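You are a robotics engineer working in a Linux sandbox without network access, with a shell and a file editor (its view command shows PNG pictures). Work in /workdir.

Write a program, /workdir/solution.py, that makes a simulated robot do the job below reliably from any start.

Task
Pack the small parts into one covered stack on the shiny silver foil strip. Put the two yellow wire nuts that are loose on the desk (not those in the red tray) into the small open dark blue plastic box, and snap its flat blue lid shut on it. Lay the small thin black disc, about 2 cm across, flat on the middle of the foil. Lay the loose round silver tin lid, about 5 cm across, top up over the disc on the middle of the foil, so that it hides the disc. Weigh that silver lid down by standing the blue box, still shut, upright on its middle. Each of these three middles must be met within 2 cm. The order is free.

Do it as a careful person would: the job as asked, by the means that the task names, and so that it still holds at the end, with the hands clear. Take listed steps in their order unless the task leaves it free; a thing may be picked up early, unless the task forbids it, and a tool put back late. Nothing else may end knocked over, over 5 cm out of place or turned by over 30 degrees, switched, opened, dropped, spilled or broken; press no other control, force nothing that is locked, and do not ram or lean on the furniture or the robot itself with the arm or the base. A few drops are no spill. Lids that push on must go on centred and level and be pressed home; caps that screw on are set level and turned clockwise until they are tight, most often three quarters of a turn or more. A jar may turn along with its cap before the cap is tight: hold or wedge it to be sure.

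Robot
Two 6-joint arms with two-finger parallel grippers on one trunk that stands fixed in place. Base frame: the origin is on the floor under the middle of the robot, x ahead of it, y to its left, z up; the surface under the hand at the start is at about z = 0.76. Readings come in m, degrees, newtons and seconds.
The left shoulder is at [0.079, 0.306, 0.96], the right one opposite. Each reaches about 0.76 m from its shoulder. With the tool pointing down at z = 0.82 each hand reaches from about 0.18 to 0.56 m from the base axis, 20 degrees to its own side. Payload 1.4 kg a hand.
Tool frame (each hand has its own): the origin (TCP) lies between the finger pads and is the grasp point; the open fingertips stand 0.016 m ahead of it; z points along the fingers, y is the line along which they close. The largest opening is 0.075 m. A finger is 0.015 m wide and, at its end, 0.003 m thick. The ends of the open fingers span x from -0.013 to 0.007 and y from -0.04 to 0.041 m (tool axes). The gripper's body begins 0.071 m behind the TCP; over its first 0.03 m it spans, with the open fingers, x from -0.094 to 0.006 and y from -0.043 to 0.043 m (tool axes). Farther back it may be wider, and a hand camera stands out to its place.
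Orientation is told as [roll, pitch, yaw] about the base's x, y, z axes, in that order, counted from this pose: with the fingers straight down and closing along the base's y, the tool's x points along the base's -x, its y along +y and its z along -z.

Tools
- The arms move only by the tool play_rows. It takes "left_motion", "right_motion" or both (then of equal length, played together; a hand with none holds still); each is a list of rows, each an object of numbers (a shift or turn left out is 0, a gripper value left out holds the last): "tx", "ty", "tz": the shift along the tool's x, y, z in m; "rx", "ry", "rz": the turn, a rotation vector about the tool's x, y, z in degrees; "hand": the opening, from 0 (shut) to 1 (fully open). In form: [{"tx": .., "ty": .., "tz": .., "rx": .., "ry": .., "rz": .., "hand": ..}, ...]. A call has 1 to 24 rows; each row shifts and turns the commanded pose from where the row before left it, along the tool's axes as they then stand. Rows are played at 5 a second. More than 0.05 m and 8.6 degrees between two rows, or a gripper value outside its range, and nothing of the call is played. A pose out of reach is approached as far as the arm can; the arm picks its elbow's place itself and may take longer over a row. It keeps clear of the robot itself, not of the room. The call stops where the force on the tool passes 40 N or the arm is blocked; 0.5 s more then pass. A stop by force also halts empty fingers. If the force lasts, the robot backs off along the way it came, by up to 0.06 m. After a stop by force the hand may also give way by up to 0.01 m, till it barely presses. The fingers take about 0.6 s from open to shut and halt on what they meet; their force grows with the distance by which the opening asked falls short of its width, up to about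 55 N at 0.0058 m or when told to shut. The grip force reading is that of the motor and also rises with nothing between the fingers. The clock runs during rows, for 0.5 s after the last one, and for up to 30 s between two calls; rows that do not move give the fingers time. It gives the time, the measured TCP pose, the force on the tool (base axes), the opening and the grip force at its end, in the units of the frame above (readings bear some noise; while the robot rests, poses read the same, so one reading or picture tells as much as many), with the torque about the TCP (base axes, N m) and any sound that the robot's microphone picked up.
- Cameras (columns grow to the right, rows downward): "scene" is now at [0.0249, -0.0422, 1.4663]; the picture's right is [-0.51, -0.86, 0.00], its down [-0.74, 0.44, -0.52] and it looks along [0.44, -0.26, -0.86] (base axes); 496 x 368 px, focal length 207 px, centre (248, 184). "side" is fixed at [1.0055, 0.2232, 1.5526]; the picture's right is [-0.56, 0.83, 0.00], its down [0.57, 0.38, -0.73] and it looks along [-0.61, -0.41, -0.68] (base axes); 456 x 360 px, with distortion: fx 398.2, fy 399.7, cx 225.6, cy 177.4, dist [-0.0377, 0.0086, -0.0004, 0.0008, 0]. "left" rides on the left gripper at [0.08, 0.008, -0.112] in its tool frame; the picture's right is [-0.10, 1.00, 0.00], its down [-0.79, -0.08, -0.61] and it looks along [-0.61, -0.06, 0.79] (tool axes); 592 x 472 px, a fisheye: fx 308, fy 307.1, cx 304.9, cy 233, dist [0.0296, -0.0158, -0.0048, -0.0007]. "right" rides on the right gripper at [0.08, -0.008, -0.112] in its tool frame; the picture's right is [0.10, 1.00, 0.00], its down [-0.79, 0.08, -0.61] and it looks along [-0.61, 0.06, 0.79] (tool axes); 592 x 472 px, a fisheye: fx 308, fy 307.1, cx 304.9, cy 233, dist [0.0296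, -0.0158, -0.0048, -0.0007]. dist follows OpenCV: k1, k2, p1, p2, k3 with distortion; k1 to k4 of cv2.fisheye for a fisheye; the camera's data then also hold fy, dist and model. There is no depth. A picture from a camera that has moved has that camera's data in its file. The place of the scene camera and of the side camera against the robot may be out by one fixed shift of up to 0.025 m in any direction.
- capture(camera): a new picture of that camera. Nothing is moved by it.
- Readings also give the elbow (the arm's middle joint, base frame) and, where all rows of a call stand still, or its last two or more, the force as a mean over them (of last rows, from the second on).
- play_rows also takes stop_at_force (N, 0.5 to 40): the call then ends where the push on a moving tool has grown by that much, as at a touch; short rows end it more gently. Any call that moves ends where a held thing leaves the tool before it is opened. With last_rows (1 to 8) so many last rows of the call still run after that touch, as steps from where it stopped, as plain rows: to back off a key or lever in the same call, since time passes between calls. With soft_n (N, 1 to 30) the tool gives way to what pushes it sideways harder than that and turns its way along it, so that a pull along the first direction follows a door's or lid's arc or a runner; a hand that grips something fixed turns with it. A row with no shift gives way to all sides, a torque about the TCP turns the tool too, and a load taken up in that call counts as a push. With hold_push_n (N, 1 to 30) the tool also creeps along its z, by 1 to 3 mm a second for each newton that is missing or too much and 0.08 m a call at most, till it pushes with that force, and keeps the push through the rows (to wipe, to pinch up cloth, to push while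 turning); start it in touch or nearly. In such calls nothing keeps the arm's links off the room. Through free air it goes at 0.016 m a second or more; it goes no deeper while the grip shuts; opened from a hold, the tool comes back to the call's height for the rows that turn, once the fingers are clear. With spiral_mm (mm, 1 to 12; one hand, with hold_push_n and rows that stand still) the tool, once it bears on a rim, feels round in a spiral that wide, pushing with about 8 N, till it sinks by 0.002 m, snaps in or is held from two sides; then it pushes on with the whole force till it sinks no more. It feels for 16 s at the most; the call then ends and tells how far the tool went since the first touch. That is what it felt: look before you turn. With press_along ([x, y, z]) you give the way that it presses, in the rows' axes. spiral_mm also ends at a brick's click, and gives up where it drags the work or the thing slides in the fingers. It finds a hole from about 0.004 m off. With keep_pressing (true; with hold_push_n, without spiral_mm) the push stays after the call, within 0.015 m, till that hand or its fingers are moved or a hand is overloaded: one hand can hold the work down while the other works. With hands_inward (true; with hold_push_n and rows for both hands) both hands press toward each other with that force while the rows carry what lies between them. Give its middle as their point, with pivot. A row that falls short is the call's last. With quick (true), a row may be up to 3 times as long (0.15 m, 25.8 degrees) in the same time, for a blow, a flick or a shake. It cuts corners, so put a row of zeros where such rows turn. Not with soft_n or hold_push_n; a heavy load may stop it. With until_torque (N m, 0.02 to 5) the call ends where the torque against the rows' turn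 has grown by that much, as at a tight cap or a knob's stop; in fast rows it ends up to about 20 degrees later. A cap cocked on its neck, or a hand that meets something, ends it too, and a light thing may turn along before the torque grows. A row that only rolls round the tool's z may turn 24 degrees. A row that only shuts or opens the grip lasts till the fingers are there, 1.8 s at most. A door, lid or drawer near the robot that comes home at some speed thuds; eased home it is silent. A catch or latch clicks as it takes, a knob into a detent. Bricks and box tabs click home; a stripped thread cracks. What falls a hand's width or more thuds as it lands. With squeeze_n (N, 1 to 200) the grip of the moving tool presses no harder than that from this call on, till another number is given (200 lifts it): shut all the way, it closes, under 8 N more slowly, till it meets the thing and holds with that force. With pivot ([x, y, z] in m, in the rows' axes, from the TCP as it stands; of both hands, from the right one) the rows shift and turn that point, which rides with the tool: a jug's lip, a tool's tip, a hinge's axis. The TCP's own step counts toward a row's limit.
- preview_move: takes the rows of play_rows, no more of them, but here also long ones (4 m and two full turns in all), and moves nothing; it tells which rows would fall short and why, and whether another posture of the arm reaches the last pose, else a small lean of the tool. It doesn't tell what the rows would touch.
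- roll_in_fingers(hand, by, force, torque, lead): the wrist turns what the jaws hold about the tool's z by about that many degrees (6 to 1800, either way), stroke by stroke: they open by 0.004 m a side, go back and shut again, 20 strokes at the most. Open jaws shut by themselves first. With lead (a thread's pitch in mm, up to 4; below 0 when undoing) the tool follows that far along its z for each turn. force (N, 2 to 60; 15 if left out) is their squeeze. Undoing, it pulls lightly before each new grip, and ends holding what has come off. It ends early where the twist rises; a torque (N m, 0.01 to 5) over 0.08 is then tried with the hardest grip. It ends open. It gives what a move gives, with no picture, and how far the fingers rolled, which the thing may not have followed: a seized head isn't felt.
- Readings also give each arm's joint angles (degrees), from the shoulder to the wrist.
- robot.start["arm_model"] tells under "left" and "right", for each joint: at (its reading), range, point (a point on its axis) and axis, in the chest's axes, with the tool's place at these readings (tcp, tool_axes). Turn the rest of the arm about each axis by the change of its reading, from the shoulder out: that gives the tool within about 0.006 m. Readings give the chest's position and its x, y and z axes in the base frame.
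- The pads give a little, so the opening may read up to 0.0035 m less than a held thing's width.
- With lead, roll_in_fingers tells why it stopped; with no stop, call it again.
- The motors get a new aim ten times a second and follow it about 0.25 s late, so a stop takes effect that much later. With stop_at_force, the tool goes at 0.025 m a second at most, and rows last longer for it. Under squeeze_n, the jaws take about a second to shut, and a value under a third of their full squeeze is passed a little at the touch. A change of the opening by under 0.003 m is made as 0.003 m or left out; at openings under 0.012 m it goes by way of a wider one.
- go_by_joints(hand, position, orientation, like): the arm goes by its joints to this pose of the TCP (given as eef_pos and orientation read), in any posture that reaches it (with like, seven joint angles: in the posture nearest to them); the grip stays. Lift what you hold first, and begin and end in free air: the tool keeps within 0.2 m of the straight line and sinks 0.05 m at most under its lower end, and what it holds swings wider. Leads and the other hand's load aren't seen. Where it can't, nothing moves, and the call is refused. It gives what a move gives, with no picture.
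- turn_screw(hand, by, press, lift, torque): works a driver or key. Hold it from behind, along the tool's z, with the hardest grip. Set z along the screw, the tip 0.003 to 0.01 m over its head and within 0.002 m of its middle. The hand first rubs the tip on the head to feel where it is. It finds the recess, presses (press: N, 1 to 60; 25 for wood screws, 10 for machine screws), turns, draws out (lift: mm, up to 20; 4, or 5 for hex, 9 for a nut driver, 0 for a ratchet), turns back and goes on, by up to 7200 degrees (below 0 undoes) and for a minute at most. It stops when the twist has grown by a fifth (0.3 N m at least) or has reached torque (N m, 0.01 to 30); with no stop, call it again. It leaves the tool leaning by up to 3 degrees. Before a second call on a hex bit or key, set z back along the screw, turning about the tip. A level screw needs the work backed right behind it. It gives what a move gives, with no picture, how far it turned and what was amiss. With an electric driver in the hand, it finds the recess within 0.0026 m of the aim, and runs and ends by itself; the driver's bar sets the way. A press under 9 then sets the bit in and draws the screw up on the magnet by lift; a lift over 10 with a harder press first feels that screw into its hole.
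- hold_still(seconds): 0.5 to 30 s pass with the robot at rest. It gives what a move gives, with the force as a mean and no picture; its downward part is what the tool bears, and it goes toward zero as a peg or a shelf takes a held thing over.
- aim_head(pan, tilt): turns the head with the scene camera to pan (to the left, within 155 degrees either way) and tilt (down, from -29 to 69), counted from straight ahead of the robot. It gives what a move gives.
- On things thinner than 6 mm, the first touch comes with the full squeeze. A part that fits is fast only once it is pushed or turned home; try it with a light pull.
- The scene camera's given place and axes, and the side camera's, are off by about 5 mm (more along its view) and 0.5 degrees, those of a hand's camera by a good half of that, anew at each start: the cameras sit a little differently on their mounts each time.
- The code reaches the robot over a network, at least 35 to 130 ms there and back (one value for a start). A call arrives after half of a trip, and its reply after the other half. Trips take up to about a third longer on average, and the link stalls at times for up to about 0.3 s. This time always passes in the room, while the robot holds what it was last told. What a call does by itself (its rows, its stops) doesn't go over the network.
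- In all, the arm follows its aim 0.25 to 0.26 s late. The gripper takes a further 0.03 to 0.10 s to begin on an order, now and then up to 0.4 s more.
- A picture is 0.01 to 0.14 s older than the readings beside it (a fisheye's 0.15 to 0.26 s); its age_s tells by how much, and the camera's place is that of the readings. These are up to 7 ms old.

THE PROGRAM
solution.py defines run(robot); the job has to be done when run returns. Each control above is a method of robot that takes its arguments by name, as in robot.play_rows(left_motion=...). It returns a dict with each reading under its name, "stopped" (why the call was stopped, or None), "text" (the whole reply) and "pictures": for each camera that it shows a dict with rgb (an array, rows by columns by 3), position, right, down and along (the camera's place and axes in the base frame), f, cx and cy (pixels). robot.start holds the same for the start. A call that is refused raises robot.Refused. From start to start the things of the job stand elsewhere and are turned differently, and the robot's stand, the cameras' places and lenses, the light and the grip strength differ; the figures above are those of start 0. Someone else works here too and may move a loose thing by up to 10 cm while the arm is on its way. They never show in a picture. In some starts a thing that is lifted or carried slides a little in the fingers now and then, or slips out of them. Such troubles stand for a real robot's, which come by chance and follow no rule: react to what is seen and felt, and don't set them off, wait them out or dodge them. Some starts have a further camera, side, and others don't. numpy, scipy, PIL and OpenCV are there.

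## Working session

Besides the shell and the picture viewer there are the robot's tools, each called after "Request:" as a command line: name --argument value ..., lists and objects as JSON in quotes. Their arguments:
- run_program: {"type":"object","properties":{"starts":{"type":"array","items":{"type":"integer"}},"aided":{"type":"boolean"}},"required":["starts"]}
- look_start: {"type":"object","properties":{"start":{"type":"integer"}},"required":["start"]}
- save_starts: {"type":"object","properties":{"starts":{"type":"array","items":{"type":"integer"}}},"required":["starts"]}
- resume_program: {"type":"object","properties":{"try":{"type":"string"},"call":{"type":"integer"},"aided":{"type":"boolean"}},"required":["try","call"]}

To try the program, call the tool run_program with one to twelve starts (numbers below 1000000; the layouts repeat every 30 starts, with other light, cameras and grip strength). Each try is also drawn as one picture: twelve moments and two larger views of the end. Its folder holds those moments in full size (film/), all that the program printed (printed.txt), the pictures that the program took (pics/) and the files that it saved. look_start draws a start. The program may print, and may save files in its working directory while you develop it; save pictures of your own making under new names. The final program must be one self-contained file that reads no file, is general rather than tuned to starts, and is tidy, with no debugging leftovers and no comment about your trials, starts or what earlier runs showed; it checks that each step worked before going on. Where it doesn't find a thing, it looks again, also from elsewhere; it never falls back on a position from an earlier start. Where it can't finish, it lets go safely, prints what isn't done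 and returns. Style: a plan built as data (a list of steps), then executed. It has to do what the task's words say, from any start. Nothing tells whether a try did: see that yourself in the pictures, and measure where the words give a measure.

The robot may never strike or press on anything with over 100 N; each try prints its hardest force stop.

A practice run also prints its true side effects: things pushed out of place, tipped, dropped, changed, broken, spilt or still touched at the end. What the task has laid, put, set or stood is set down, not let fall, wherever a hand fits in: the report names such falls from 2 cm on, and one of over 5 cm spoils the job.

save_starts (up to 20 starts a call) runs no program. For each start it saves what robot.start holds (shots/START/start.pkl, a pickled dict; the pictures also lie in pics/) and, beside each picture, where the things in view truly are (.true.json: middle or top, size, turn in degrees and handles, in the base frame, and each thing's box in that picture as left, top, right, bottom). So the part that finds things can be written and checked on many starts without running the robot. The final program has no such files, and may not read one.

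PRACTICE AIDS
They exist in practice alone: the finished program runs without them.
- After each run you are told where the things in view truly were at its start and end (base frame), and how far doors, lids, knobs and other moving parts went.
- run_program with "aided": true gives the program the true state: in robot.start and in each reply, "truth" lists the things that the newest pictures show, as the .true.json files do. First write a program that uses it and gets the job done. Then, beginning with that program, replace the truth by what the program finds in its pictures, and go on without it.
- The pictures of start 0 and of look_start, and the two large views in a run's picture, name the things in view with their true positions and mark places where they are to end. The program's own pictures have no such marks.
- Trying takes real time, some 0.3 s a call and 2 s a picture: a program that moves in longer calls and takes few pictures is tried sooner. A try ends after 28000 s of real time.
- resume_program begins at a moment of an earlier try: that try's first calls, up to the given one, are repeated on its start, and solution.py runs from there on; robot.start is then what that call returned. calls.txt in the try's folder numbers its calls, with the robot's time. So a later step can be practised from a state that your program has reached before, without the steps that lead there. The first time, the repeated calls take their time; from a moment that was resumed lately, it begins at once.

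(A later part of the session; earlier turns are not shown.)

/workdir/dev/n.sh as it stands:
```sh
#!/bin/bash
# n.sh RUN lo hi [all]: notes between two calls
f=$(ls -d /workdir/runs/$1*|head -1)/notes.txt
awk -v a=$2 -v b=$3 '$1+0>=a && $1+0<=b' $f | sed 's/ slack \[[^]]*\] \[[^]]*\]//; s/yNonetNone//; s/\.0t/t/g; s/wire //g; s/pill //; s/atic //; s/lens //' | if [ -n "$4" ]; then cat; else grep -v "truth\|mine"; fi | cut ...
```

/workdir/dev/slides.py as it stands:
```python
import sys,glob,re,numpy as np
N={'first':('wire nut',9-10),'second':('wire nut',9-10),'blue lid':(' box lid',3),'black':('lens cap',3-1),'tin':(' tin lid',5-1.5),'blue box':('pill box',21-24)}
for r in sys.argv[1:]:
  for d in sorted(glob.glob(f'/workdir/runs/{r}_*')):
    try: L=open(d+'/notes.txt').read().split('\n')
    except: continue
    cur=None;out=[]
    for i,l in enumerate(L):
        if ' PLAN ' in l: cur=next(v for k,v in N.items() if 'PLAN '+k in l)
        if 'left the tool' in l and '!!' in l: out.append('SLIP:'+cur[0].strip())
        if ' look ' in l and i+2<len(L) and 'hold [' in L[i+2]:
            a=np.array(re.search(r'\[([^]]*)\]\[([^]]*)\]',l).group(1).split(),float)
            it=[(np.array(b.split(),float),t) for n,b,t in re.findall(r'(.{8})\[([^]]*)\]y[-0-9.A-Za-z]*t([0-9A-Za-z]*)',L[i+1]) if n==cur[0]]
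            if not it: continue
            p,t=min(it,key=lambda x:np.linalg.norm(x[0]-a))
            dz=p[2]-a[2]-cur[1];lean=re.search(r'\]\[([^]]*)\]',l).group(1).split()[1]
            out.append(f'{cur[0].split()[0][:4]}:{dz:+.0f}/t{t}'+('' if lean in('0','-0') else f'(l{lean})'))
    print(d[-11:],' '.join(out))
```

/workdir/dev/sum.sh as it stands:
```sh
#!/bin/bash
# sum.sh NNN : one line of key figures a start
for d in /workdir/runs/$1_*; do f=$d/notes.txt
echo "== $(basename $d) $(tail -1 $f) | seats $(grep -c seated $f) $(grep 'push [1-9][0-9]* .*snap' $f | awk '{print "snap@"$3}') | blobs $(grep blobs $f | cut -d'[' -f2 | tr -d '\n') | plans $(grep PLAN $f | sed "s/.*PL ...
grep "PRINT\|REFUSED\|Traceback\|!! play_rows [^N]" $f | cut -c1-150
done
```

Request:
run_program --starts '[6,40,41,42,43,44,45,46]' --aided true

```text
start 6: the program ran to its end; ended at 360 s after 251 calls; force stops 0; side effects: none; picture: runs/025_start6/film.png
truly, at the start (base frame, m): yellow wire nut middle [0.283, 0.163, 0.769], turned -50.0 degrees; blue pill box middle [0.334, 0.011, 0.781], turned -90.0 degrees; yellow wire nut middle [0.229, 0.144, 0.769], turned -94.0 degrees; lens cap middle [0.311, 0.203, 0.763], turned -92.0 degrees; antistatic bag middle [0.234, -0.09, 0.767], its own corners [[0.213, -0.016, 0.761], [0.217, -0.164, 0.76], [0.254, -0.162, 0.771], [0.25, -0.017, 0.774]], 100% lying open; wide screw tin lid middle [0.22, 0.04, 0.765], turned -90.0 degrees; blue pill box lid middle [0.32, -0.13, 0.763], turned -90.0 degrees; loyalty card middle [0.474, 0.114, 0.76], turned -101.0 degrees; screw bag middle [0.495, -0.061, 0.765], its own corners [[0.448, -0.075, 0.765], [0.509, -0.108, 0.764], [0.54, -0.049, 0.765], [0.481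, -0.017, 0.766]], 100% lying open; black patch cable middle [0.433, 0.341, 0.763]; plastic vial middle [0.513, 0.208, 0.764], turned -86.0 degrees; white dimmer knob middle [0.542, 0.026, 0.814], turned to -0.0 degrees (shut 0.0, open 300.0); desk display middle [0.516, 0.295, 0.81], turned -34.0 degrees; wide screw tin middle [0.221, 0.418, 0.779], turned -53.0 degrees; white dimmer middle [0.542, 0.026, 0.793], turned -82.0 degrees; clamp strap middle [0.552, -0.041, 0.785], slid to 0.0001 (shut 0.002, open 0.0)
truly, at the end (base frame, m): yellow wire nut middle [0.243, -0.103, 0.784], turned -80.0 degrees; blue pill box middle [0.236, -0.09, 0.792], turned -60.0 degrees; yellow wire nut middle [0.229, -0.077, 0.783], turned -108.0 degrees; lens cap middle [0.236, -0.089, 0.764], turned -124.0 degrees; antistatic bag middle [0.237, -0.088, 0.762], its own corners [[0.215, -0.015, 0.767], [0.216, -0.162, 0.764], [0.255, -0.162, 0.766], [0.255, -0.015, 0.767]], 100% lying open; wide screw tin lid middle [0.235, -0.089, 0.766], turned -179.0 degrees; wide screw tin middle [0.221, 0.418, 0.779], turned -53.0 degrees; narrow screw tin lid middle [0.25, 0.5, 0.793], turned -90.0 degrees; narrow screw tin middle [0.25, 0.5, 0.777], turned -90.0 degrees; black patch cable middle [0.433, 0.341, 0.763]; extension cord middle [0.47, -0.353, 0.764]; patch cable plug middle [0.441, 0.575, 0.763], turned 165.0 degrees; desk display middle [0.516, 0.295, 0.81], turned -34.0 degrees; extension cord socket middle [0.542, -0.444, 0.772], turned 20.0 degrees; blue pill box lid middle [0.236, -0.09, 0.816], turned -60.0 degrees; string light bundle middle [0.496, -0.612, 0.782], turned -78.0 degrees
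truly, parts that move: white dimmer knob turns from 0 (shut) to 300 (open) degrees: -0 at the start, -0 to -0 on the way, -0 at the end; clamp strap slides from 2 (shut) to 0 (open) mm: 0.1 at the start, 0.1 to 0.1 on the way, 0.1 at the end; near clamp screw turns from 720 (shut) to 0 (open) degrees: 0 at the start, 0 to 0 on the way, 0 at the end; first plate screw turns from 1080 (shut) to 0 (open) degrees: 1080 at the start, 1080 to 1080 on the way, 1080 at the end; second plate screw turns from 1080 (shut) to 0 (open) degrees: 1080 at the start, 1080 to 1080 on the way, 1080 at the end
Setback: the fingers missed the black disc

start 40: the program ran to its end; ended at 436 s after 296 calls; force stops 0; side effects: none; picture: runs/025_start40/film.png
truly, at the start (base frame, m): yellow wire nut middle [0.366, 0.146, 0.769], turned 103.0 degrees; blue pill box middle [0.382, -0.061, 0.781], turned -90.0 degrees; yellow wire nut middle [0.333, 0.087, 0.769], turned 119.0 degrees; lens cap middle [0.334, 0.169, 0.763], turned 177.0 degrees; antistatic bag middle [0.234, -0.14, 0.767], its own corners [[0.213, -0.066, 0.761], [0.217, -0.214, 0.76], [0.254, -0.212, 0.771], [0.25, -0.067, 0.774]], 100% lying open; wide screw tin lid middle [0.22, -0.01, 0.765], turned -90.0 degrees; blue pill box lid middle [0.32, -0.18, 0.763], turned -90.0 degrees; black patch cable middle [0.433, 0.291, 0.763]; loyalty card middle [0.474, 0.064, 0.76], turned -101.0 degrees; desk display middle [0.516, 0.245, 0.81], turned -34.0 degrees; plastic vial middle [0.513, 0.158, 0.764], turned -86.0 degrees; screw bag middle [0.495, -0.111, 0.765], its own corners [[0.448, -0.125, 0.765], [0.509, -0.158, 0.764], [0.54, -0.099, 0.765], [0.481, -0.067, 0.766]], 100% lying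 open; mounting screw middle [0.493, -0.103, 0.763], turned 6.0 degrees; mounting screw middle [0.497, -0.113, 0.763], turned 13.0 degrees; white dimmer knob middle [0.542, -0.024, 0.814], turned to -0.0 degrees (shut 0.0, open 300.0); mounting screw middle [0.502, -0.122, 0.762], turned 18.0 degrees
truly, at the end (base frame, m): yellow wire nut middle [0.236, -0.121, 0.779], turned 0.0 degrees; blue pill box middle [0.231, -0.133, 0.791], turned -135.0 degrees; yellow wire nut middle [0.221, -0.143, 0.783], turned 163.0 degrees; lens cap middle [0.237, -0.137, 0.764], turned 178.0 degrees; antistatic bag middle [0.234, -0.136, 0.762], its own corners [[0.21, -0.063, 0.765], [0.215, -0.21, 0.765], [0.254, -0.209, 0.767], [0.25, -0.063, 0.765]], 100% lying open; wide screw tin lid middle [0.231, -0.135, 0.765], turned -74.0 degrees; narrow screw tin lid middle [0.25, 0.45, 0.793], turned -90.0 degrees; narrow screw tin middle [0.25, 0.45, 0.777], turned -90.0 degrees; wide screw tin middle [0.336, 0.437, 0.779], turned 99.0 degrees; black patch cable middle [0.433, 0.291, 0.763]; extension cord middle [0.47, -0.403, 0.764]; patch cable plug middle [0.441, 0.525, 0.763], turned 165.0 degrees; blue pill box lid middle [0.231, -0.133, 0.815], turned -135.0 degrees; desk display middle [0.516, 0.245, 0.81], turned -34.0 degrees; extension cord middle [0.51, -0.266, 0.766]; extension cord socket middle [0.542, -0.494, 0.772], turned 20.0 degrees
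truly, parts that move: white dimmer knob turns from 0 (shut) to 300 (open) degrees: -0 at the start, -0 to -0 on the way, -0 at the end; near clamp screw turns from 720 (shut) to 0 (open) degrees: 0 at the start, 0 to 0 on the way, 0 at the end; second plate screw turns from 1080 (shut) to 0 (open) degrees: 1080 at the start, 1080 to 1080 on the way, 1080 at the end; first plate screw turns from 1080 (shut) to 0 (open) degrees: 1080 at the start, 1080 to 1080 on the way, 1080 at the end; clamp strap slides from 2 (shut) to 0 (open) mm: 0.1 at the start, 0.1 to 0.1 on the way, 0.1 at the end

start 41: the program ran to its end; ended at 296 s after 222 calls; force stops 0; side effects: none; picture: runs/025_start41/film.png
truly, at the start (base frame, m): yellow wire nut middle [0.499, -0.02, 0.769], turned 95.0 degrees; blue pill box middle [0.383, -0.16, 0.781], turned -135.0 degrees; yellow wire nut middle [0.399, 0.007, 0.769], turned 146.0 degrees; lens cap middle [0.359, -0.066, 0.763], turned 24.0 degrees; antistatic bag middle [0.208, -0.123, 0.767], its own corners [[0.245, -0.056, 0.761], [0.144, -0.163, 0.76], [0.171, -0.188, 0.771], [0.271, -0.083, 0.774]], 100% lying open; wide screw tin lid middle [0.29, -0.021, 0.765], turned -135.0 degrees; blue pill box lid middle [0.24, -0.212, 0.763], turned -135.0 degrees; screw bag middle [0.413, -0.287, 0.765], its own corners [[0.37, -0.264, 0.765], [0.389, -0.33, 0.764], [0.453, -0.31, 0.765], [0.434, -0.246, 0.766]], 100% lying open; mounting screw middle [0.413, -0.29, 0.763], turned -32.0 degrees; mounting screw middle [0.417, -0.28, 0.763], turned -39.0 degrees; mounting screw middle [0.41, -0.299, 0.762], turned -27.0 degrees; white dimmer knob middle [0.508, -0.259, 0.814], turned to -0.0 degrees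 (shut 0.0, open 300.0); clamp strap middle [0.467, -0.313, 0.785], slid to 0.0001 (shut 0.002, open 0.0); extension cord middle [0.314, -0.408, 0.766]; long screwdriver middle [0.428, -0.385, 0.771], turned 22.0 degrees; white dimmer middle [0.508, -0.259, 0.793], turned -127.0 degrees
truly, at the end (base frame, m): yellow wire nut middle [0.206, -0.114, 0.779], turned -104.0 degrees; blue pill box middle [0.208, -0.121, 0.791], turned -148.0 degrees; yellow wire nut middle [0.195, -0.129, 0.783], turned 134.0 degrees; lens cap middle [0.207, -0.116, 0.764], turned 9.0 degrees; antistatic bag middle [0.21, -0.124, 0.763], its own corners [[0.245, -0.057, 0.77], [0.144, -0.162, 0.763], [0.171, -0.189, 0.766], [0.273, -0.083, 0.765]], 100% lying open; wide screw tin lid middle [0.209, -0.121, 0.765], turned -164.0 degrees; extension cord middle [0.314, -0.408, 0.766]; long screwdriver middle [0.428, -0.385, 0.771], turned 22.0 degrees; extension cord middle [0.189, -0.476, 0.764]; wire stripper middle [0.421, -0.422, 0.765], turned 23.0 degrees; wire stripper handle middle [0.408, -0.449, 0.765], turned to 0.0 degrees (shut 0.0, open 18.0); spinner wheel middle [0.408, -0.501, 0.767], turned to -0.0 degrees (shut 0.0, open 360.0); fidget spinner middle [0.408, -0.501, 0.767], turned -31.0 degrees; screw bag middle [0.413, -0.287, 0.765], its own corners [[0.37, -0.264, 0.765], [0.389, -0.33, 0.764], [0.453, -0.31, 0.765], [0.434, -0.246, 0.766]], 100% lying open; blue wire spool middle [0.407, -0.551, 0.78], turned -135.0 degrees; cord label card middle [0.361, -0.564, 0.76], its own corners [[0.361, -0.515, 0.76], [0.312, -0.558, 0.76], [0.36, -0.614, 0.76], [0.41, -0.57, 0.76]], 100% lying open
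truly, parts that move: white dimmer knob turns from 0 (shut) to 300 (open) degrees: -0 at the start, -0 to -0 on the way, -0 at the end; clamp strap slides from 2 (shut) to 0 (open) mm: 0.1 at the start, 0.1 to 0.1 on the way, 0.1 at the end; wire stripper handle turns from 0 (shut) to 18 (open) degrees: 0 at the start, 0 to 0 on the way, 0 at the end; spinner wheel turns from 0 (shut) to 360 (open) degrees: -0 at the start, -0 to -0 on the way, -0 at the end; second plate screw turns from 1080 (shut) to 0 (open) degrees: 1080 at the start, 1080 to 1080 on the way, 1080 at the end; first plate screw turns from 1080 (shut) to 0 (open) degrees: 1080 at the start, 1080 to 1080 on the way, 1080 at the end; near clamp screw turns from 720 (shut) to 0 (open) degrees: 0 at the start, 0 to 0 on the way, 0 at the end; far clamp screw turns from 720 (shut) to 0 (open) degrees: 0 at the start, 0 to 0 on the way, 0 at the end

start 42: the program ran to its end; ended at 388 s after 261 calls; force stops 0; side effects: none; picture: runs/025_start42/film.png
truly, at the start (base frame, m): yellow wire nut middle [0.263, 0.214, 0.769], turned -121.0 degrees; blue pill box middle [0.379, -0.081, 0.781], turned -90.0 degrees; yellow wire nut middle [0.328, 0.127, 0.769], turned -25.0 degrees; lens cap middle [0.214, 0.143, 0.763], turned 71.0 degrees; antistatic bag middle [0.234, -0.14, 0.767], its own corners [[0.213, -0.066, 0.761], [0.217, -0.214, 0.76], [0.254, -0.212, 0.771], [0.25, -0.067, 0.774]], 100% lying open; wide screw tin lid middle [0.22, -0.01, 0.765], turned -90.0 degrees; black patch cable middle [0.433, 0.291, 0.763]; blue pill box lid middle [0.32, -0.18, 0.763], turned -90.0 degrees; desk display middle [0.516, 0.245, 0.81], turned -34.0 degrees; plastic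 vial middle [0.513, 0.158, 0.764], turned -86.0 degrees; loyalty card middle [0.474, 0.064, 0.76], turned -101.0 degrees; narrow screw tin lid middle [0.25, 0.45, 0.793], turned -90.0 degrees; patch cable plug middle [0.561, 0.171, 0.763], turned 86.0 degrees; screw bag middle [0.495, -0.111, 0.765], its own corners [[0.448, -0.125, 0.765], [0.509, -0.158, 0.764], [0.54, -0.099, 0.765], [0.481, -0.067, 0.766]], 100% lying open; white dimmer knob middle [0.542, -0.024, 0.814], turned to -0.0 degrees (shut 0.0, open 300.0); narrow screw tin middle [0.25, 0.45, 0.777], turned -90.0 degrees
truly, at the end (base frame, m): yellow wire nut middle [0.245, -0.134, 0.783], turned 117.0 degrees; blue pill box middle [0.237, -0.139, 0.791], turned -136.0 degrees; yellow wire nut middle [0.222, -0.149, 0.783], turned -32.0 degrees; lens cap middle [0.235, -0.136, 0.764], turned 116.0 degrees; antistatic bag middle [0.236, -0.139, 0.762], its own corners [[0.213, -0.066, 0.767], [0.216, -0.213, 0.764], [0.255, -0.212, 0.766], [0.252, -0.066, 0.767]], 100% lying open; wide screw tin lid middle [0.235, -0.14, 0.765], turned -45.0 degrees; narrow screw tin lid middle [0.25, 0.45, 0.793], turned -90.0 degrees; narrow screw tin middle [0.25, 0.45, 0.777], turned -90.0 degrees; wide screw tin middle [0.345, 0.477, 0.779], turned 118.0 degrees; black patch cable middle [0.433, 0.291, 0.763]; extension cord middle [0.47, -0.403, 0.764]; patch cable plug middle [0.441, 0.525, 0.763], turned 165.0 degrees; blue pill box lid middle [0.237, -0.139, 0.815], turned -135.0 degrees; desk display middle [0.516, 0.245, 0.81], turned -34.0 degrees; extension cord middle [0.51, -0.266, 0.766]; extension cord socket middle [0.542, -0.494, 0.772], turned 20.0 degrees
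truly, parts that move: white dimmer knob turns from 0 (shut) to 300 (open) degrees: -0 at the start, -0 to -0 on the way, -0 at the end; clamp strap slides from 2 (shut) to 0 (open) mm: 0.1 at the start, 0.1 to 0.1 on the way, 0.1 at the end; near clamp screw turns from 720 (shut) to 0 (open) degrees: 0 at the start, 0 to 0 on the way, 0 at the end; second plate screw turns from 1080 (shut) to 0 (open) degrees: 1080 at the start, 1080 to 1080 on the way, 1080 at the end; first plate screw turns from 1080 (shut) to 0 (open) degrees: 1080 at the start, 1080 to 1080 on the way, 1080 at the end
Setback: the fingers missed the second wire nut

start 43: the program ran to its end; ended at 312 s after 219 calls; force stops 0; side effects: none; picture: runs/025_start43/film.png
truly, at the start (base frame, m): yellow wire nut middle [0.421, 0.11, 0.769], turned 53.0 degrees; blue pill box middle [0.317, -0.071, 0.781], turned -135.0 degrees; yellow wire nut middle [0.334, 0.004, 0.769], turned 61.0 degrees; lens cap middle [0.431, -0.003, 0.763], turned 141.0 degrees; antistatic bag middle [0.208, -0.123, 0.767], its own corners [[0.245, -0.056, 0.761], [0.144, -0.163, 0.76], [0.171, -0.188, 0.771], [0.271, -0.083, 0.774]], 100% lying open; wide screw tin lid middle [0.29, -0.021, 0.765], turned -135.0 degrees; white dimmer knob middle [0.508, -0.259, 0.814], turned to -0.0 degrees (shut 0.0, open 300.0); screw bag middle [0.413, -0.287, 0.765], its own corners [[0.37, -0.264, 0.765], [0.389, -0.33, 0.764], [0.453, -0.31, 0.765], [0.434, -0.246, 0.766]], 100% lying open; mounting screw middle [0.417, -0.28, 0.763], turned -39.0 degrees; mounting screw middle [0.413, -0.29, 0.763], turned -32.0 degrees; mounting screw middle [0.41, -0.299, 0.762], turned -27.0 degrees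; clamp strap middle [0.467, -0.313, 0.785], slid to 0.0001 (shut 0.002, open 0.0); blue pill box lid middle [0.24, -0.212, 0.763], turned -135.0 degrees; white dimmer middle [0.508, -0.259, 0.793], turned -127.0 degrees; white metal box middle [0.503, -0.265, 0.78], turned -127.0 degrees; long screwdriver middle [0.428, -0.385, 0.771], turned 22.0 degrees
truly, at the end (base frame, m): yellow wire nut middle [0.226, -0.109, 0.783], turned -67.0 degrees; blue pill box middle [0.212, -0.117, 0.791], turned -151.0 degrees; yellow wire nut middle [0.198, -0.124, 0.783], turned 48.0 degrees; lens cap middle [0.211, -0.121, 0.764], turned 41.0 degrees; antistatic bag middle [0.21, -0.124, 0.762], its own corners [[0.247, -0.056, 0.765], [0.144, -0.16, 0.766], [0.171, -0.188, 0.765], [0.274, -0.084, 0.767]], 99% lying open; wide screw tin lid middle [0.212, -0.117, 0.765], turned 151.0 degrees; extension cord middle [0.314, -0.408, 0.766]; extension cord middle [0.189, -0.476, 0.764]; long screwdriver middle [0.428, -0.385, 0.771], turned 22.0 degrees; wire stripper middle [0.421, -0.422, 0.765], turned 23.0 degrees; wire stripper handle middle [0.408, -0.449, 0.765], turned to 0.0 degrees (shut 0.0, open 18.0); spinner wheel middle [0.408, -0.501, 0.767], turned to -0.0 degrees (shut 0.0, open 360.0); fidget spinner middle [0.408, -0.501, 0.767], turned -31.0 degrees; extension cord socket middle [0.176, -0.591, 0.772], turned -25.0 degrees; blue wire spool middle [0.407, -0.551, 0.78], turned -135.0 degrees; cord label card middle [0.361, -0.564, 0.76], its own corners [[0.361, -0.515, 0.76], [0.312, -0.558, 0.76], [0.36, -0.614, 0.76], [0.41, -0.57, 0.76]], 100% lying open
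truly, parts that move: white dimmer knob turns from 0 (shut) to 300 (open) degrees: -0 at the start, -0 to -0 on the way, -0 at the end; clamp strap slides from 2 (shut) to 0 (open) mm: 0.1 at the start, 0.1 to 0.1 on the way, 0.1 at the end; wire stripper handle turns from 0 (shut) to 18 (open) degrees: 0 at the start, 0 to 0 on the way, 0 at the end; spinner wheel turns from 0 (shut) to 360 (open) degrees: -0 at the start, -0 to -0 on the way, -0 at the end; near clamp screw turns from 720 (shut) to 0 (open) degrees: 0 at the start, 0 to 0 on the way, 0 at the end; second plate screw turns from 1080 (shut) to 0 (open) degrees: 1080 at the start, 1080 to 1080 on the way, 1080 at the end; first plate screw turns from 1080 (shut) to 0 (open) degrees: 1080 at the start, 1080 to 1080 on the way, 1080 at the end; far clamp screw turns from 720 (shut) to 0 (open) degrees: 0 at the start, 0 to 0 on the way, 0 at the end

start 44: the program ran to its end; ended at 319 s after 224 calls; force stops 0; side effects: none; picture: runs/025_start44/film.png
truly, at the start (base frame, m): yellow wire nut middle [0.292, 0.096, 0.769], turned 84.0 degrees; blue pill box middle [0.373, -0.045, 0.781], turned -90.0 degrees; yellow wire nut middle [0.312, 0.011, 0.769], turned -53.0 degrees; lens cap middle [0.369, 0.09, 0.763], turned 2.0 degrees; antistatic bag middle [0.234, -0.14, 0.767], its own corners [[0.213, -0.066, 0.761], [0.217, -0.214, 0.76], [0.254, -0.212, 0.771], [0.25, -0.067, 0.774]], 100% lying open; wide screw tin lid middle [0.22, -0.01, 0.765], turned -90.0 degrees; blue pill box lid middle [0.32, -0.18, 0.763], turned -90.0 degrees; loyalty card middle [0.474, 0.064, 0.76], turned -101.0 degrees; black patch cable middle [0.433, 0.291, 0.763]; plastic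 vial middle [0.513, 0.158, 0.764], turned -86.0 degrees; desk display middle [0.516, 0.245, 0.81], turned -34.0 degrees; screw bag middle [0.495, -0.111, 0.765], its own corners [[0.448, -0.125, 0.765], [0.509, -0.158, 0.764], [0.54, -0.099, 0.765], [0.481, -0.067, 0.766]], 100% lying open; mounting screw middle [0.493, -0.103, 0.763], turned 6.0 degrees; wide screw tin middle [0.229, 0.377, 0.779], turned 154.0 degrees; mounting screw middle [0.497, -0.113, 0.763], turned 13.0 degrees; mounting screw middle [0.502, -0.122, 0.762], turned 18.0 degrees
truly, at the end (base frame, m): yellow wire nut middle [0.246, -0.128, 0.783], turned 37.0 degrees; blue pill box middle [0.235, -0.139, 0.791], turned -136.0 degrees; yellow wire nut middle [0.225, -0.147, 0.783], turned -54.0 degrees; lens cap middle [0.233, -0.138, 0.764], turned 90.0 degrees; antistatic bag middle [0.236, -0.138, 0.762], its own corners [[0.213, -0.066, 0.767], [0.217, -0.212, 0.763], [0.256, -0.211, 0.766], [0.252, -0.065, 0.766]], 100% lying open; wide screw tin lid middle [0.234, -0.138, 0.766], turned -46.0 degrees; narrow screw tin lid middle [0.25, 0.45, 0.793], turned -90.0 degrees; wide screw tin middle [0.229, 0.377, 0.779], turned 154.0 degrees; narrow screw tin middle [0.25, 0.45, 0.777], turned -90.0 degrees; black patch cable middle [0.433, 0.291, 0.763]; extension cord middle [0.47, -0.403, 0.764]; patch cable plug middle [0.441, 0.525, 0.763], turned 165.0 degrees; blue pill box lid middle [0.235, -0.139, 0.815], turned -135.0 degrees; extension cord middle [0.51, -0.266, 0.766]; desk display middle [0.516, 0.245, 0.81], turned -34.0 degrees; extension cord socket middle [0.542, -0.494, 0.772], turned 20.0 degrees
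truly, parts that move: white dimmer knob turns from 0 (shut) to 300 (open) degrees: -0 at the start, -0 to -0 on the way, -0 at the end; clamp strap slides from 2 (shut) to 0 (open) mm: 0.1 at the start, 0.1 to 0.1 on the way, 0.1 at the end; second plate screw turns from 1080 (shut) to 0 (open) degrees: 1080 at the start, 1080 to 1080 on the way, 1080 at the end; near clamp screw turns from 720 (shut) to 0 (open) degrees: 0 at the start, 0 to 0 on the way, 0 at the end; first plate screw turns from 1080 (shut) to 0 (open) degrees: 1080 at the start, 1080 to 1080 on the way, 1080 at the end

start 45: the program ran to its end; ended at 292 s after 220 calls; force stops 0; side effects: none; picture: runs/025_start45/film.png
truly, at the start (base frame, m): yellow wire nut middle [0.357, 0.208, 0.769], turned -39.0 degrees; blue pill box middle [0.381, 0.034, 0.781], turned -90.0 degrees; yellow wire nut middle [0.286, 0.103, 0.769], turned 17.0 degrees; lens cap middle [0.233, 0.244, 0.763], turned 23.0 degrees; antistatic bag middle [0.234, -0.04, 0.767], its own corners [[0.213, 0.034, 0.761], [0.217, -0.114, 0.76], [0.254, -0.112, 0.771], [0.25, 0.033, 0.774]], 100% lying open; wide screw tin lid middle [0.22, 0.09, 0.765], turned -90.0 degrees; blue pill box lid middle [0.32, -0.08, 0.763], turned -90.0 degrees; black patch cable middle [0.433, 0.391, 0.763]; screw bag middle [0.495, -0.011, 0.765], its own corners [[0.448, -0.025, 0.765], [0.509, -0.058, 0.764], [0.54, 0.001, 0.765], [0.481, 0.033, 0.766]], 100% lying open; desk display middle [0.516, 0.345, 0.81], turned -34.0 degrees; loyalty card middle [0.474, 0.164, 0.76], turned -101.0 degrees; plastic vial middle [0.513, 0.258, 0.764], turned -86.0 degrees; white dimmer knob middle [0.542, 0.076, 0.814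], turned to -0.0 degrees (shut 0.0, open 300.0); narrow screw tin lid middle [0.25, 0.55, 0.793], turned -90.0 degrees; white dimmer middle [0.542, 0.076, 0.793], turned -82.0 degrees; extension cord middle [0.51, -0.166, 0.766]
truly, at the end (base frame, m): yellow wire nut middle [0.224, -0.031, 0.783], turned -82.0 degrees; blue pill box middle [0.232, -0.044, 0.791], turned -59.0 degrees; yellow wire nut middle [0.24, -0.056, 0.783], turned 2.0 degrees; lens cap middle [0.236, -0.039, 0.764], turned -23.0 degrees; antistatic bag middle [0.234, -0.04, 0.762], its own corners [[0.212, 0.033, 0.767], [0.214, -0.114, 0.763], [0.253, -0.113, 0.766], [0.251, 0.033, 0.767]], 100% lying open; wide screw tin lid middle [0.233, -0.043, 0.765], turned -105.0 degrees; narrow screw tin lid middle [0.25, 0.55, 0.793], turned -90.0 degrees; narrow screw tin middle [0.25, 0.55, 0.777], turned -90.0 degrees; black patch cable middle [0.433, 0.391, 0.763]; extension cord middle [0.47, -0.303, 0.764]; desk display middle [0.516, 0.345, 0.81], turned -34.0 degrees; extension cord socket middle [0.542, -0.394, 0.772], turned 20.0 degrees; string light bundle middle [0.496, -0.562, 0.782], turned -78.0 degrees; patch cable plug middle [0.442, 0.625, 0.763], turned 165.0 degrees; plastic vial middle [0.513, 0.258, 0.764], turned -86.0 degrees; blue pill box lid middle [0.232, -0.044, 0.815], turned -59.0 degrees
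truly, parts that move: white dimmer knob turns from 0 (shut) to 300 (open) degrees: -0 at the start, -0 to -0 on the way, -0 at the end; near clamp screw turns from 720 (shut) to 0 (open) degrees: 0 at the start, 0 to 0 on the way, 0 at the end; first plate screw turns from 1080 (shut) to 0 (open) degrees: 1080 at the start, 1080 to 1080 on the way, 1080 at the end; clamp strap slides from 2 (shut) to 0 (open) mm: 0.1 at the start, 0.1 to 0.1 on the way, 0.1 at the end; second plate screw turns from 1080 (shut) to 0 (open) degrees: 1080 at the start, 1080 to 1080 on the way, 1080 at the end; far clamp screw turns from 720 (shut) to 0 (open) degrees: 0 at the start, 0 to 0 on the way, 0 at the end

start 46: the program ran to its end; ended at 330 s after 230 calls; force stops 0; side effects: none; picture: runs/025_start46/film.png
truly, at the start (base frame, m): yellow wire nut middle [0.279, 0.209, 0.769], turned 123.0 degrees; blue pill box middle [0.35, -0.076, 0.781], turned -90.0 degrees; yellow wire nut middle [0.306, -0.031, 0.769], turned -7.0 degrees; lens cap middle [0.311, 0.15, 0.763], turned -94.0 degrees; antistatic bag middle [0.234, -0.14, 0.767], its own corners [[0.213, -0.066, 0.761], [0.217, -0.214, 0.76], [0.254, -0.212, 0.771], [0.25, -0.067, 0.774]], 100% lying open; wide screw tin lid middle [0.22, -0.01, 0.765], turned -90.0 degrees; blue pill box lid middle [0.32, -0.18, 0.763], turned -90.0 degrees; wide screw tin middle [0.258, 0.314, 0.779], turned 130.0 degrees; black patch cable middle [0.433, 0.291, 0.763]; screw bag middle [0.495, -0.111, 0.765], its own corners [[0.448, -0.125, 0.765], [0.509, -0.158, 0.764], [0.54, -0.099, 0.765], [0.481, -0.067, 0.766]], 100% lying open; desk display middle [0.516, 0.245, 0.81], turned -34.0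 degrees; loyalty card middle [0.474, 0.064, 0.76], turned -101.0 degrees; white dimmer knob middle [0.542, -0.024, 0.814], turned to -0.0 degrees (shut 0.0, open 300.0); plastic vial middle [0.513, 0.158, 0.764], turned -86.0 degrees; white dimmer middle [0.542, -0.024, 0.793], turned -82.0 degrees; extension cord middle [0.51, -0.266, 0.766]
truly, at the end (base frame, m): yellow wire nut middle [0.228, -0.149, 0.779], turned -25.0 degrees; blue pill box middle [0.234, -0.137, 0.791], turned -135.0 degrees; yellow wire nut middle [0.25, -0.125, 0.783], turned -97.0 degrees; lens cap middle [0.235, -0.14, 0.764], turned -109.0 degrees; antistatic bag middle [0.236, -0.139, 0.762], its own corners [[0.214, -0.066, 0.765], [0.215, -0.213, 0.764], [0.254, -0.212, 0.767], [0.253, -0.066, 0.766]], 100% lying open; wide screw tin lid middle [0.234, -0.139, 0.765], turned -135.0 degrees; narrow screw tin lid middle [0.25, 0.45, 0.793], turned -90.0 degrees; narrow screw tin middle [0.25, 0.45, 0.777], turned -90.0 degrees; wide screw tin middle [0.258, 0.314, 0.779], turned 130.0 degrees; black patch cable middle [0.433, 0.291, 0.763]; extension cord middle [0.47, -0.403, 0.764]; patch cable plug middle [0.441, 0.525, 0.763], turned 165.0 degrees; blue pill box lid middle [0.234, -0.137, 0.815], turned -135.0 degrees; desk display middle [0.516, 0.245, 0.81], turned -34.0 degrees; extension cord middle [0.51, -0.266, 0.766]; extension cord socket middle [0.542, -0.494, 0.772], turned 20.0 degrees
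truly, parts that move: white dimmer knob turns from 0 (shut) to 300 (open) degrees: -0 at the start, -0 to -0 on the way, -0 at the end; clamp strap slides from 2 (shut) to 0 (open) mm: 0.1 at the start, 0.1 to 0.1 on the way, 0.1 at the end; second plate screw turns from 1080 (shut) to 0 (open) degrees: 1080 at the start, 1080 to 1080 on the way, 1080 at the end; near clamp screw turns from 720 (shut) to 0 (open) degrees: 0 at the start, 0 to 0 on the way, 0 at the end; first plate screw turns from 1080 (shut) to 0 (open) degrees: 1080 at the start, 1080 to 1080 on the way, 1080 at the end
```

```bash
cd /workdir && dev/sum.sh 025 && python3 dev/slides.py 025 && dev/n.sh 025_start40 60 300 | grep -v "preview\|lowered\|grip\|release\|push" | cut -c1-150 | head -70
```

```text
== 025_start40  296 real 728 cpu 40 | seats 1 snap@16 | blobs 158]108 178] | plans n:l0(0.0) n:r0(0.3) lid:r0(0.4) disc:l0(0.0) tin:r0(1.2) box:r0(0.3) 
== 025_start41  222 real 608 cpu 31 | seats 1 snap@16 | blobs 180]115 183] | plans n:r12(0.8) n:r0(0.0) lid:r0(0.1) disc:r0(0.0) tin:r0(0.0) box:r0(0.1) 
== 025_start42  261 real 690 cpu 36 | seats 1 snap@16 | blobs 102]11 86 96] | plans n:r12(0.8) n:r24(1.6) n:l-12(0.8) lid:r0(0.4) disc:r0(0.4) tin:r-12(1.9) box:r0(0.3) 
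 111 PRINT Setback: the fingers missed the second wire nut
== 025_start43  219 real 622 cpu 32 | seats 1 snap@16 | blobs 91]109 123] | plans n:l0(0.0) n:r0(0.0) lid:r0(0.1) disc:r0(0.5) tin:r0(1.3) box:r0(0.0) 
== 025_start44  224 real 605 cpu 30 | seats 1 snap@16 | blobs   0 104]  0   1   8 105 112] | plans n:r0(0.0) n:r0(0.2) lid:r0(0.4) disc:r0(0.5) tin:r-12(1.9) box:r0(0.3) 
== 025_start45  220 real 585 cpu 30 | seats 1 snap@16 | blobs 59]113  66] | plans n:l0(0.0) n:l0(0.0) lid:l0(0.2) disc:l0(0.0) tin:l0(1.1) box:l0(0.3) 
== 025_start46  230 real 632 cpu 31 | seats 1 snap@16 | blobs 101]180 129] | plans n:l12(0.9) n:r24(1.6) lid:r0(0.4) disc:l0(0.0) tin:l0(1.3) box:r0(0.3) 
== 025_start6  251 real 684 cpu 35 | seats 1 snap@16 | blobs 86]120  81] | plans n:l0(0.0) n:l0(0.0) lid:r0(0.3) disc:l0(0.0) disc:l0(0.0) tin:l0(1.3) box:l0(0.2) 
 163 PRINT Setback: the fingers missed the black disc
025_start40 wire:+3/t1 wire:+2/t0 box:+0/t1 lens:+1/t0 tin:+2/t1 pill:+3/t0
025_start41 wire:+2/t11 wire:+1/t0 box:+3/t0 lens:+3/t0 tin:+0/t0 pill:+1/t0
025_start42 wire:+0/t12 wire:+0/t36(l24) box:+0/t0 lens:+1/t1 tin:-2/t0(l-12) pill:+2/t1
025_start43 wire:+6/t1 wire:-2/t0 box:-2/t1 lens:+0/t0 tin:+2/t0 pill:+1/t0
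025_start44 wire:-1/t0 wire:+0/t0 box:-1/t1 lens:+1/t0 tin:+2/t0(l-12) pill:+2/t0
025_start45 wire:+2/t1 wire:+3/t0 box:-2/t0 lens:+3/t0 tin:+2/t0 pill:+0/t0
025_start46 wire:-1/t12 wire:-3/t24 box:-2/t0 lens:+2/t0 tin:-0/t0 pill:+1/t0
/025_start6 wire:+0/t0 wire:-1/t1 box:+0/t0 lens:-1/t0 tin:-0/t0 pill:-5/t1
  70 plate edge 0.158
  70 search blue box 22 True ('[382 -61 760]', False)
  70 search blue lid 22 False False
  70 search tin lid 22 True ('[220 -11 760]', False)
  70 search black disc 22 True ('[333 169 760]', False)
  70 search first nut 22 True ('[365 146 760]', False)
  70 search second nut 22 True ('[332 87 760]', False)
  70 search foil 22 True ('[236 -140 760]', False)
  70 stock [('blue box', '[382 -61]'), ('blue lid', False), ('tin lid', '[220 -11]'), ('black disc', '[333 169]'), ('first nut', '[365 146]'), ('secon
  73 look right [270 -120 900][0 0] box:0.91 lid:0.96 disc:0.85 first:0.99 second:0.99 foil:0.88
  76 look right [340 -150 950][0 0] box:0.94 lid:0.97 disc:0.88 first:0.99 second:0.99 foil:0.84
  79 look right [280 -200 950][0 0] box:0.94 lid:0.96 disc:0.82 first:0.97 second:0.97 foil:0.87
  82 look right [235 -40 930][0 0] box:0.88 lid:0.99 disc:0.9 first:0.98 foil:0.9
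  85 look right [370 20 920][35 12] box:0.9 disc:0.93 first:0.98 second:0.98
  88 look right [310 -20 890][90 0] box:0.84 lid:0.97 disc:0.87 first:0.97 second:0.98
  92 look right [330 -120 890][-50 0] box:0.95 foil:0.83
  95 look right [460 -100 920][10 28] 
  98 look right [290 -180 880][0 -20] lid:0.96 disc:0.81 first:0.99 second:0.97 foil:0.82
 101 look right [330 -300 900][80 0] box:0.97
 104 look right [300 -360 930][-20 0] box:0.94 foil:0.92
 108 look left [270 120 900][-0 0] box:0.97 lid:0.98 disc:0.98 first:0.92 second:0.94 foil:0.91
 111 look left [340 150 950][-0 0] box:0.88 lid:0.99 disc:0.97 first:0.95 second:0.69 foil:0.81
 114 look left [280 200 950][-0 0] box:0.95 lid:0.99 disc:0.94 first:0.89 second:0.86 foil:0.9
 117 look left [235 40 930][-0 0] lid:0.99 disc:0.97 second:0.99 foil:0.92
 120 look left [370 -20 920][-35 12] box:0.81 foil:0.87
 123 look left [310 20 890][-90 0] box:0.8 lid:0.98 second:0.96 foil:0.86
 127 look left [330 120 890][50 0] box:0.81 disc:0.98 first:0.98 second:0.97
 130 look left [460 100 920][-10 28] box:0.85
 133 look left [290 180 880][-0 -20] box:0.94 lid:0.99 disc:0.96 first:0.9 foil:0.87
 136 look left [330 300 900][-80 0] disc:0.94 first:0.59 second:0.81
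 139 look left [300 360 930][20 0] disc:0.94 first:0.83 second:0.9
 139 search blue lid 22 True ('[321 -180 760]', False)
 139 stock [('blue box', '[382 -61]'), ('blue lid', '[321 -180]'), ('tin lid', '[220 -10]'), ('black disc', '[333 170]'), ('first nut', '[365 146]'), 
 142 PLAN first nut Inside ('left', '[365 146 770][-30 0]', 0.011, 0.0)
 145 look left [365 146 820][-30 0] lid:0.96 disc:0.8 first:0.84 second:0.73
 154 look left [335 -89 780][-149 0] box:0.85 lid:0.56 lid:0.91
 164 look left [334 -89 820][-150 0] box:0.8 lid:0.75 lid:0.98 second:0.98
 164 blobs [158]
 169 PLAN second nut Inside ('right', '[332 87 770][0 0]', 0.011, 0.3)
 173 look right [332 87 820][0 0] box:0.94 disc:0.98 second:0.99
 181 look right [382 -5 814][90 0] box:0.83 lid:0.91
 195 look right [382 -5 820][90 0] box:0.8 lid:0.92
 195 blobs [108 178]
 198 PLAN blue lid SnapOn ('right', '[320 -181 760][91 0]', 0.032, 0.4)
 201 look right [320 -181 820][91 0] lid:0.96 foil:0.75
 209 look right [335 -33 813][150 -0] box:0.74 disc:0.88 foil:0.89
 213 seated [-0.1 0.1 1.5] [-0.24 0.08]
 215 !! play_rows None snap
 221 look right [382 -60 820][90 -0] box:0.89 lid:0.88 foil:0.89
 225 PLAN black disc OnTop ('left', '[333 169 761][-30 0]', 0.022, 0.0)
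 228 look left [333 169 820][-30 0] lid:0.97 disc:0.94
 236 look left [290 -127 774][15 -0] lid:0.78 foil:0.89
 248 look left [237 -141 820][0 -0] lid:0.86 disc:0.96 foil:0.93
 253 PLAN tin lid Over ('right', '[220 -11 761][30 0]', 0.051, 1.2)
 256 look right [220 -11 820][30 0] lid:0.92 disc:0.95 foil:0.93
 264 look right [258 -118 797][45 -0] disc:0.95 foil:0.95
 273 look right [234 -136 820][45 -0] lid:0.73 foil:0.96
 276 PLAN blue box OnTop ('right', '[382 -60 784][90 0]', 0.032, 0.3)
 279 look right [382 -60 820][90 0] box:0.89 lid:0.86
 287 look right [271 -95 819][45 -0] lid:0.83
 295 look right [231 -135 831][45 -0] box:0.86 foil:0.96
 296 real 728 cpu 40
```

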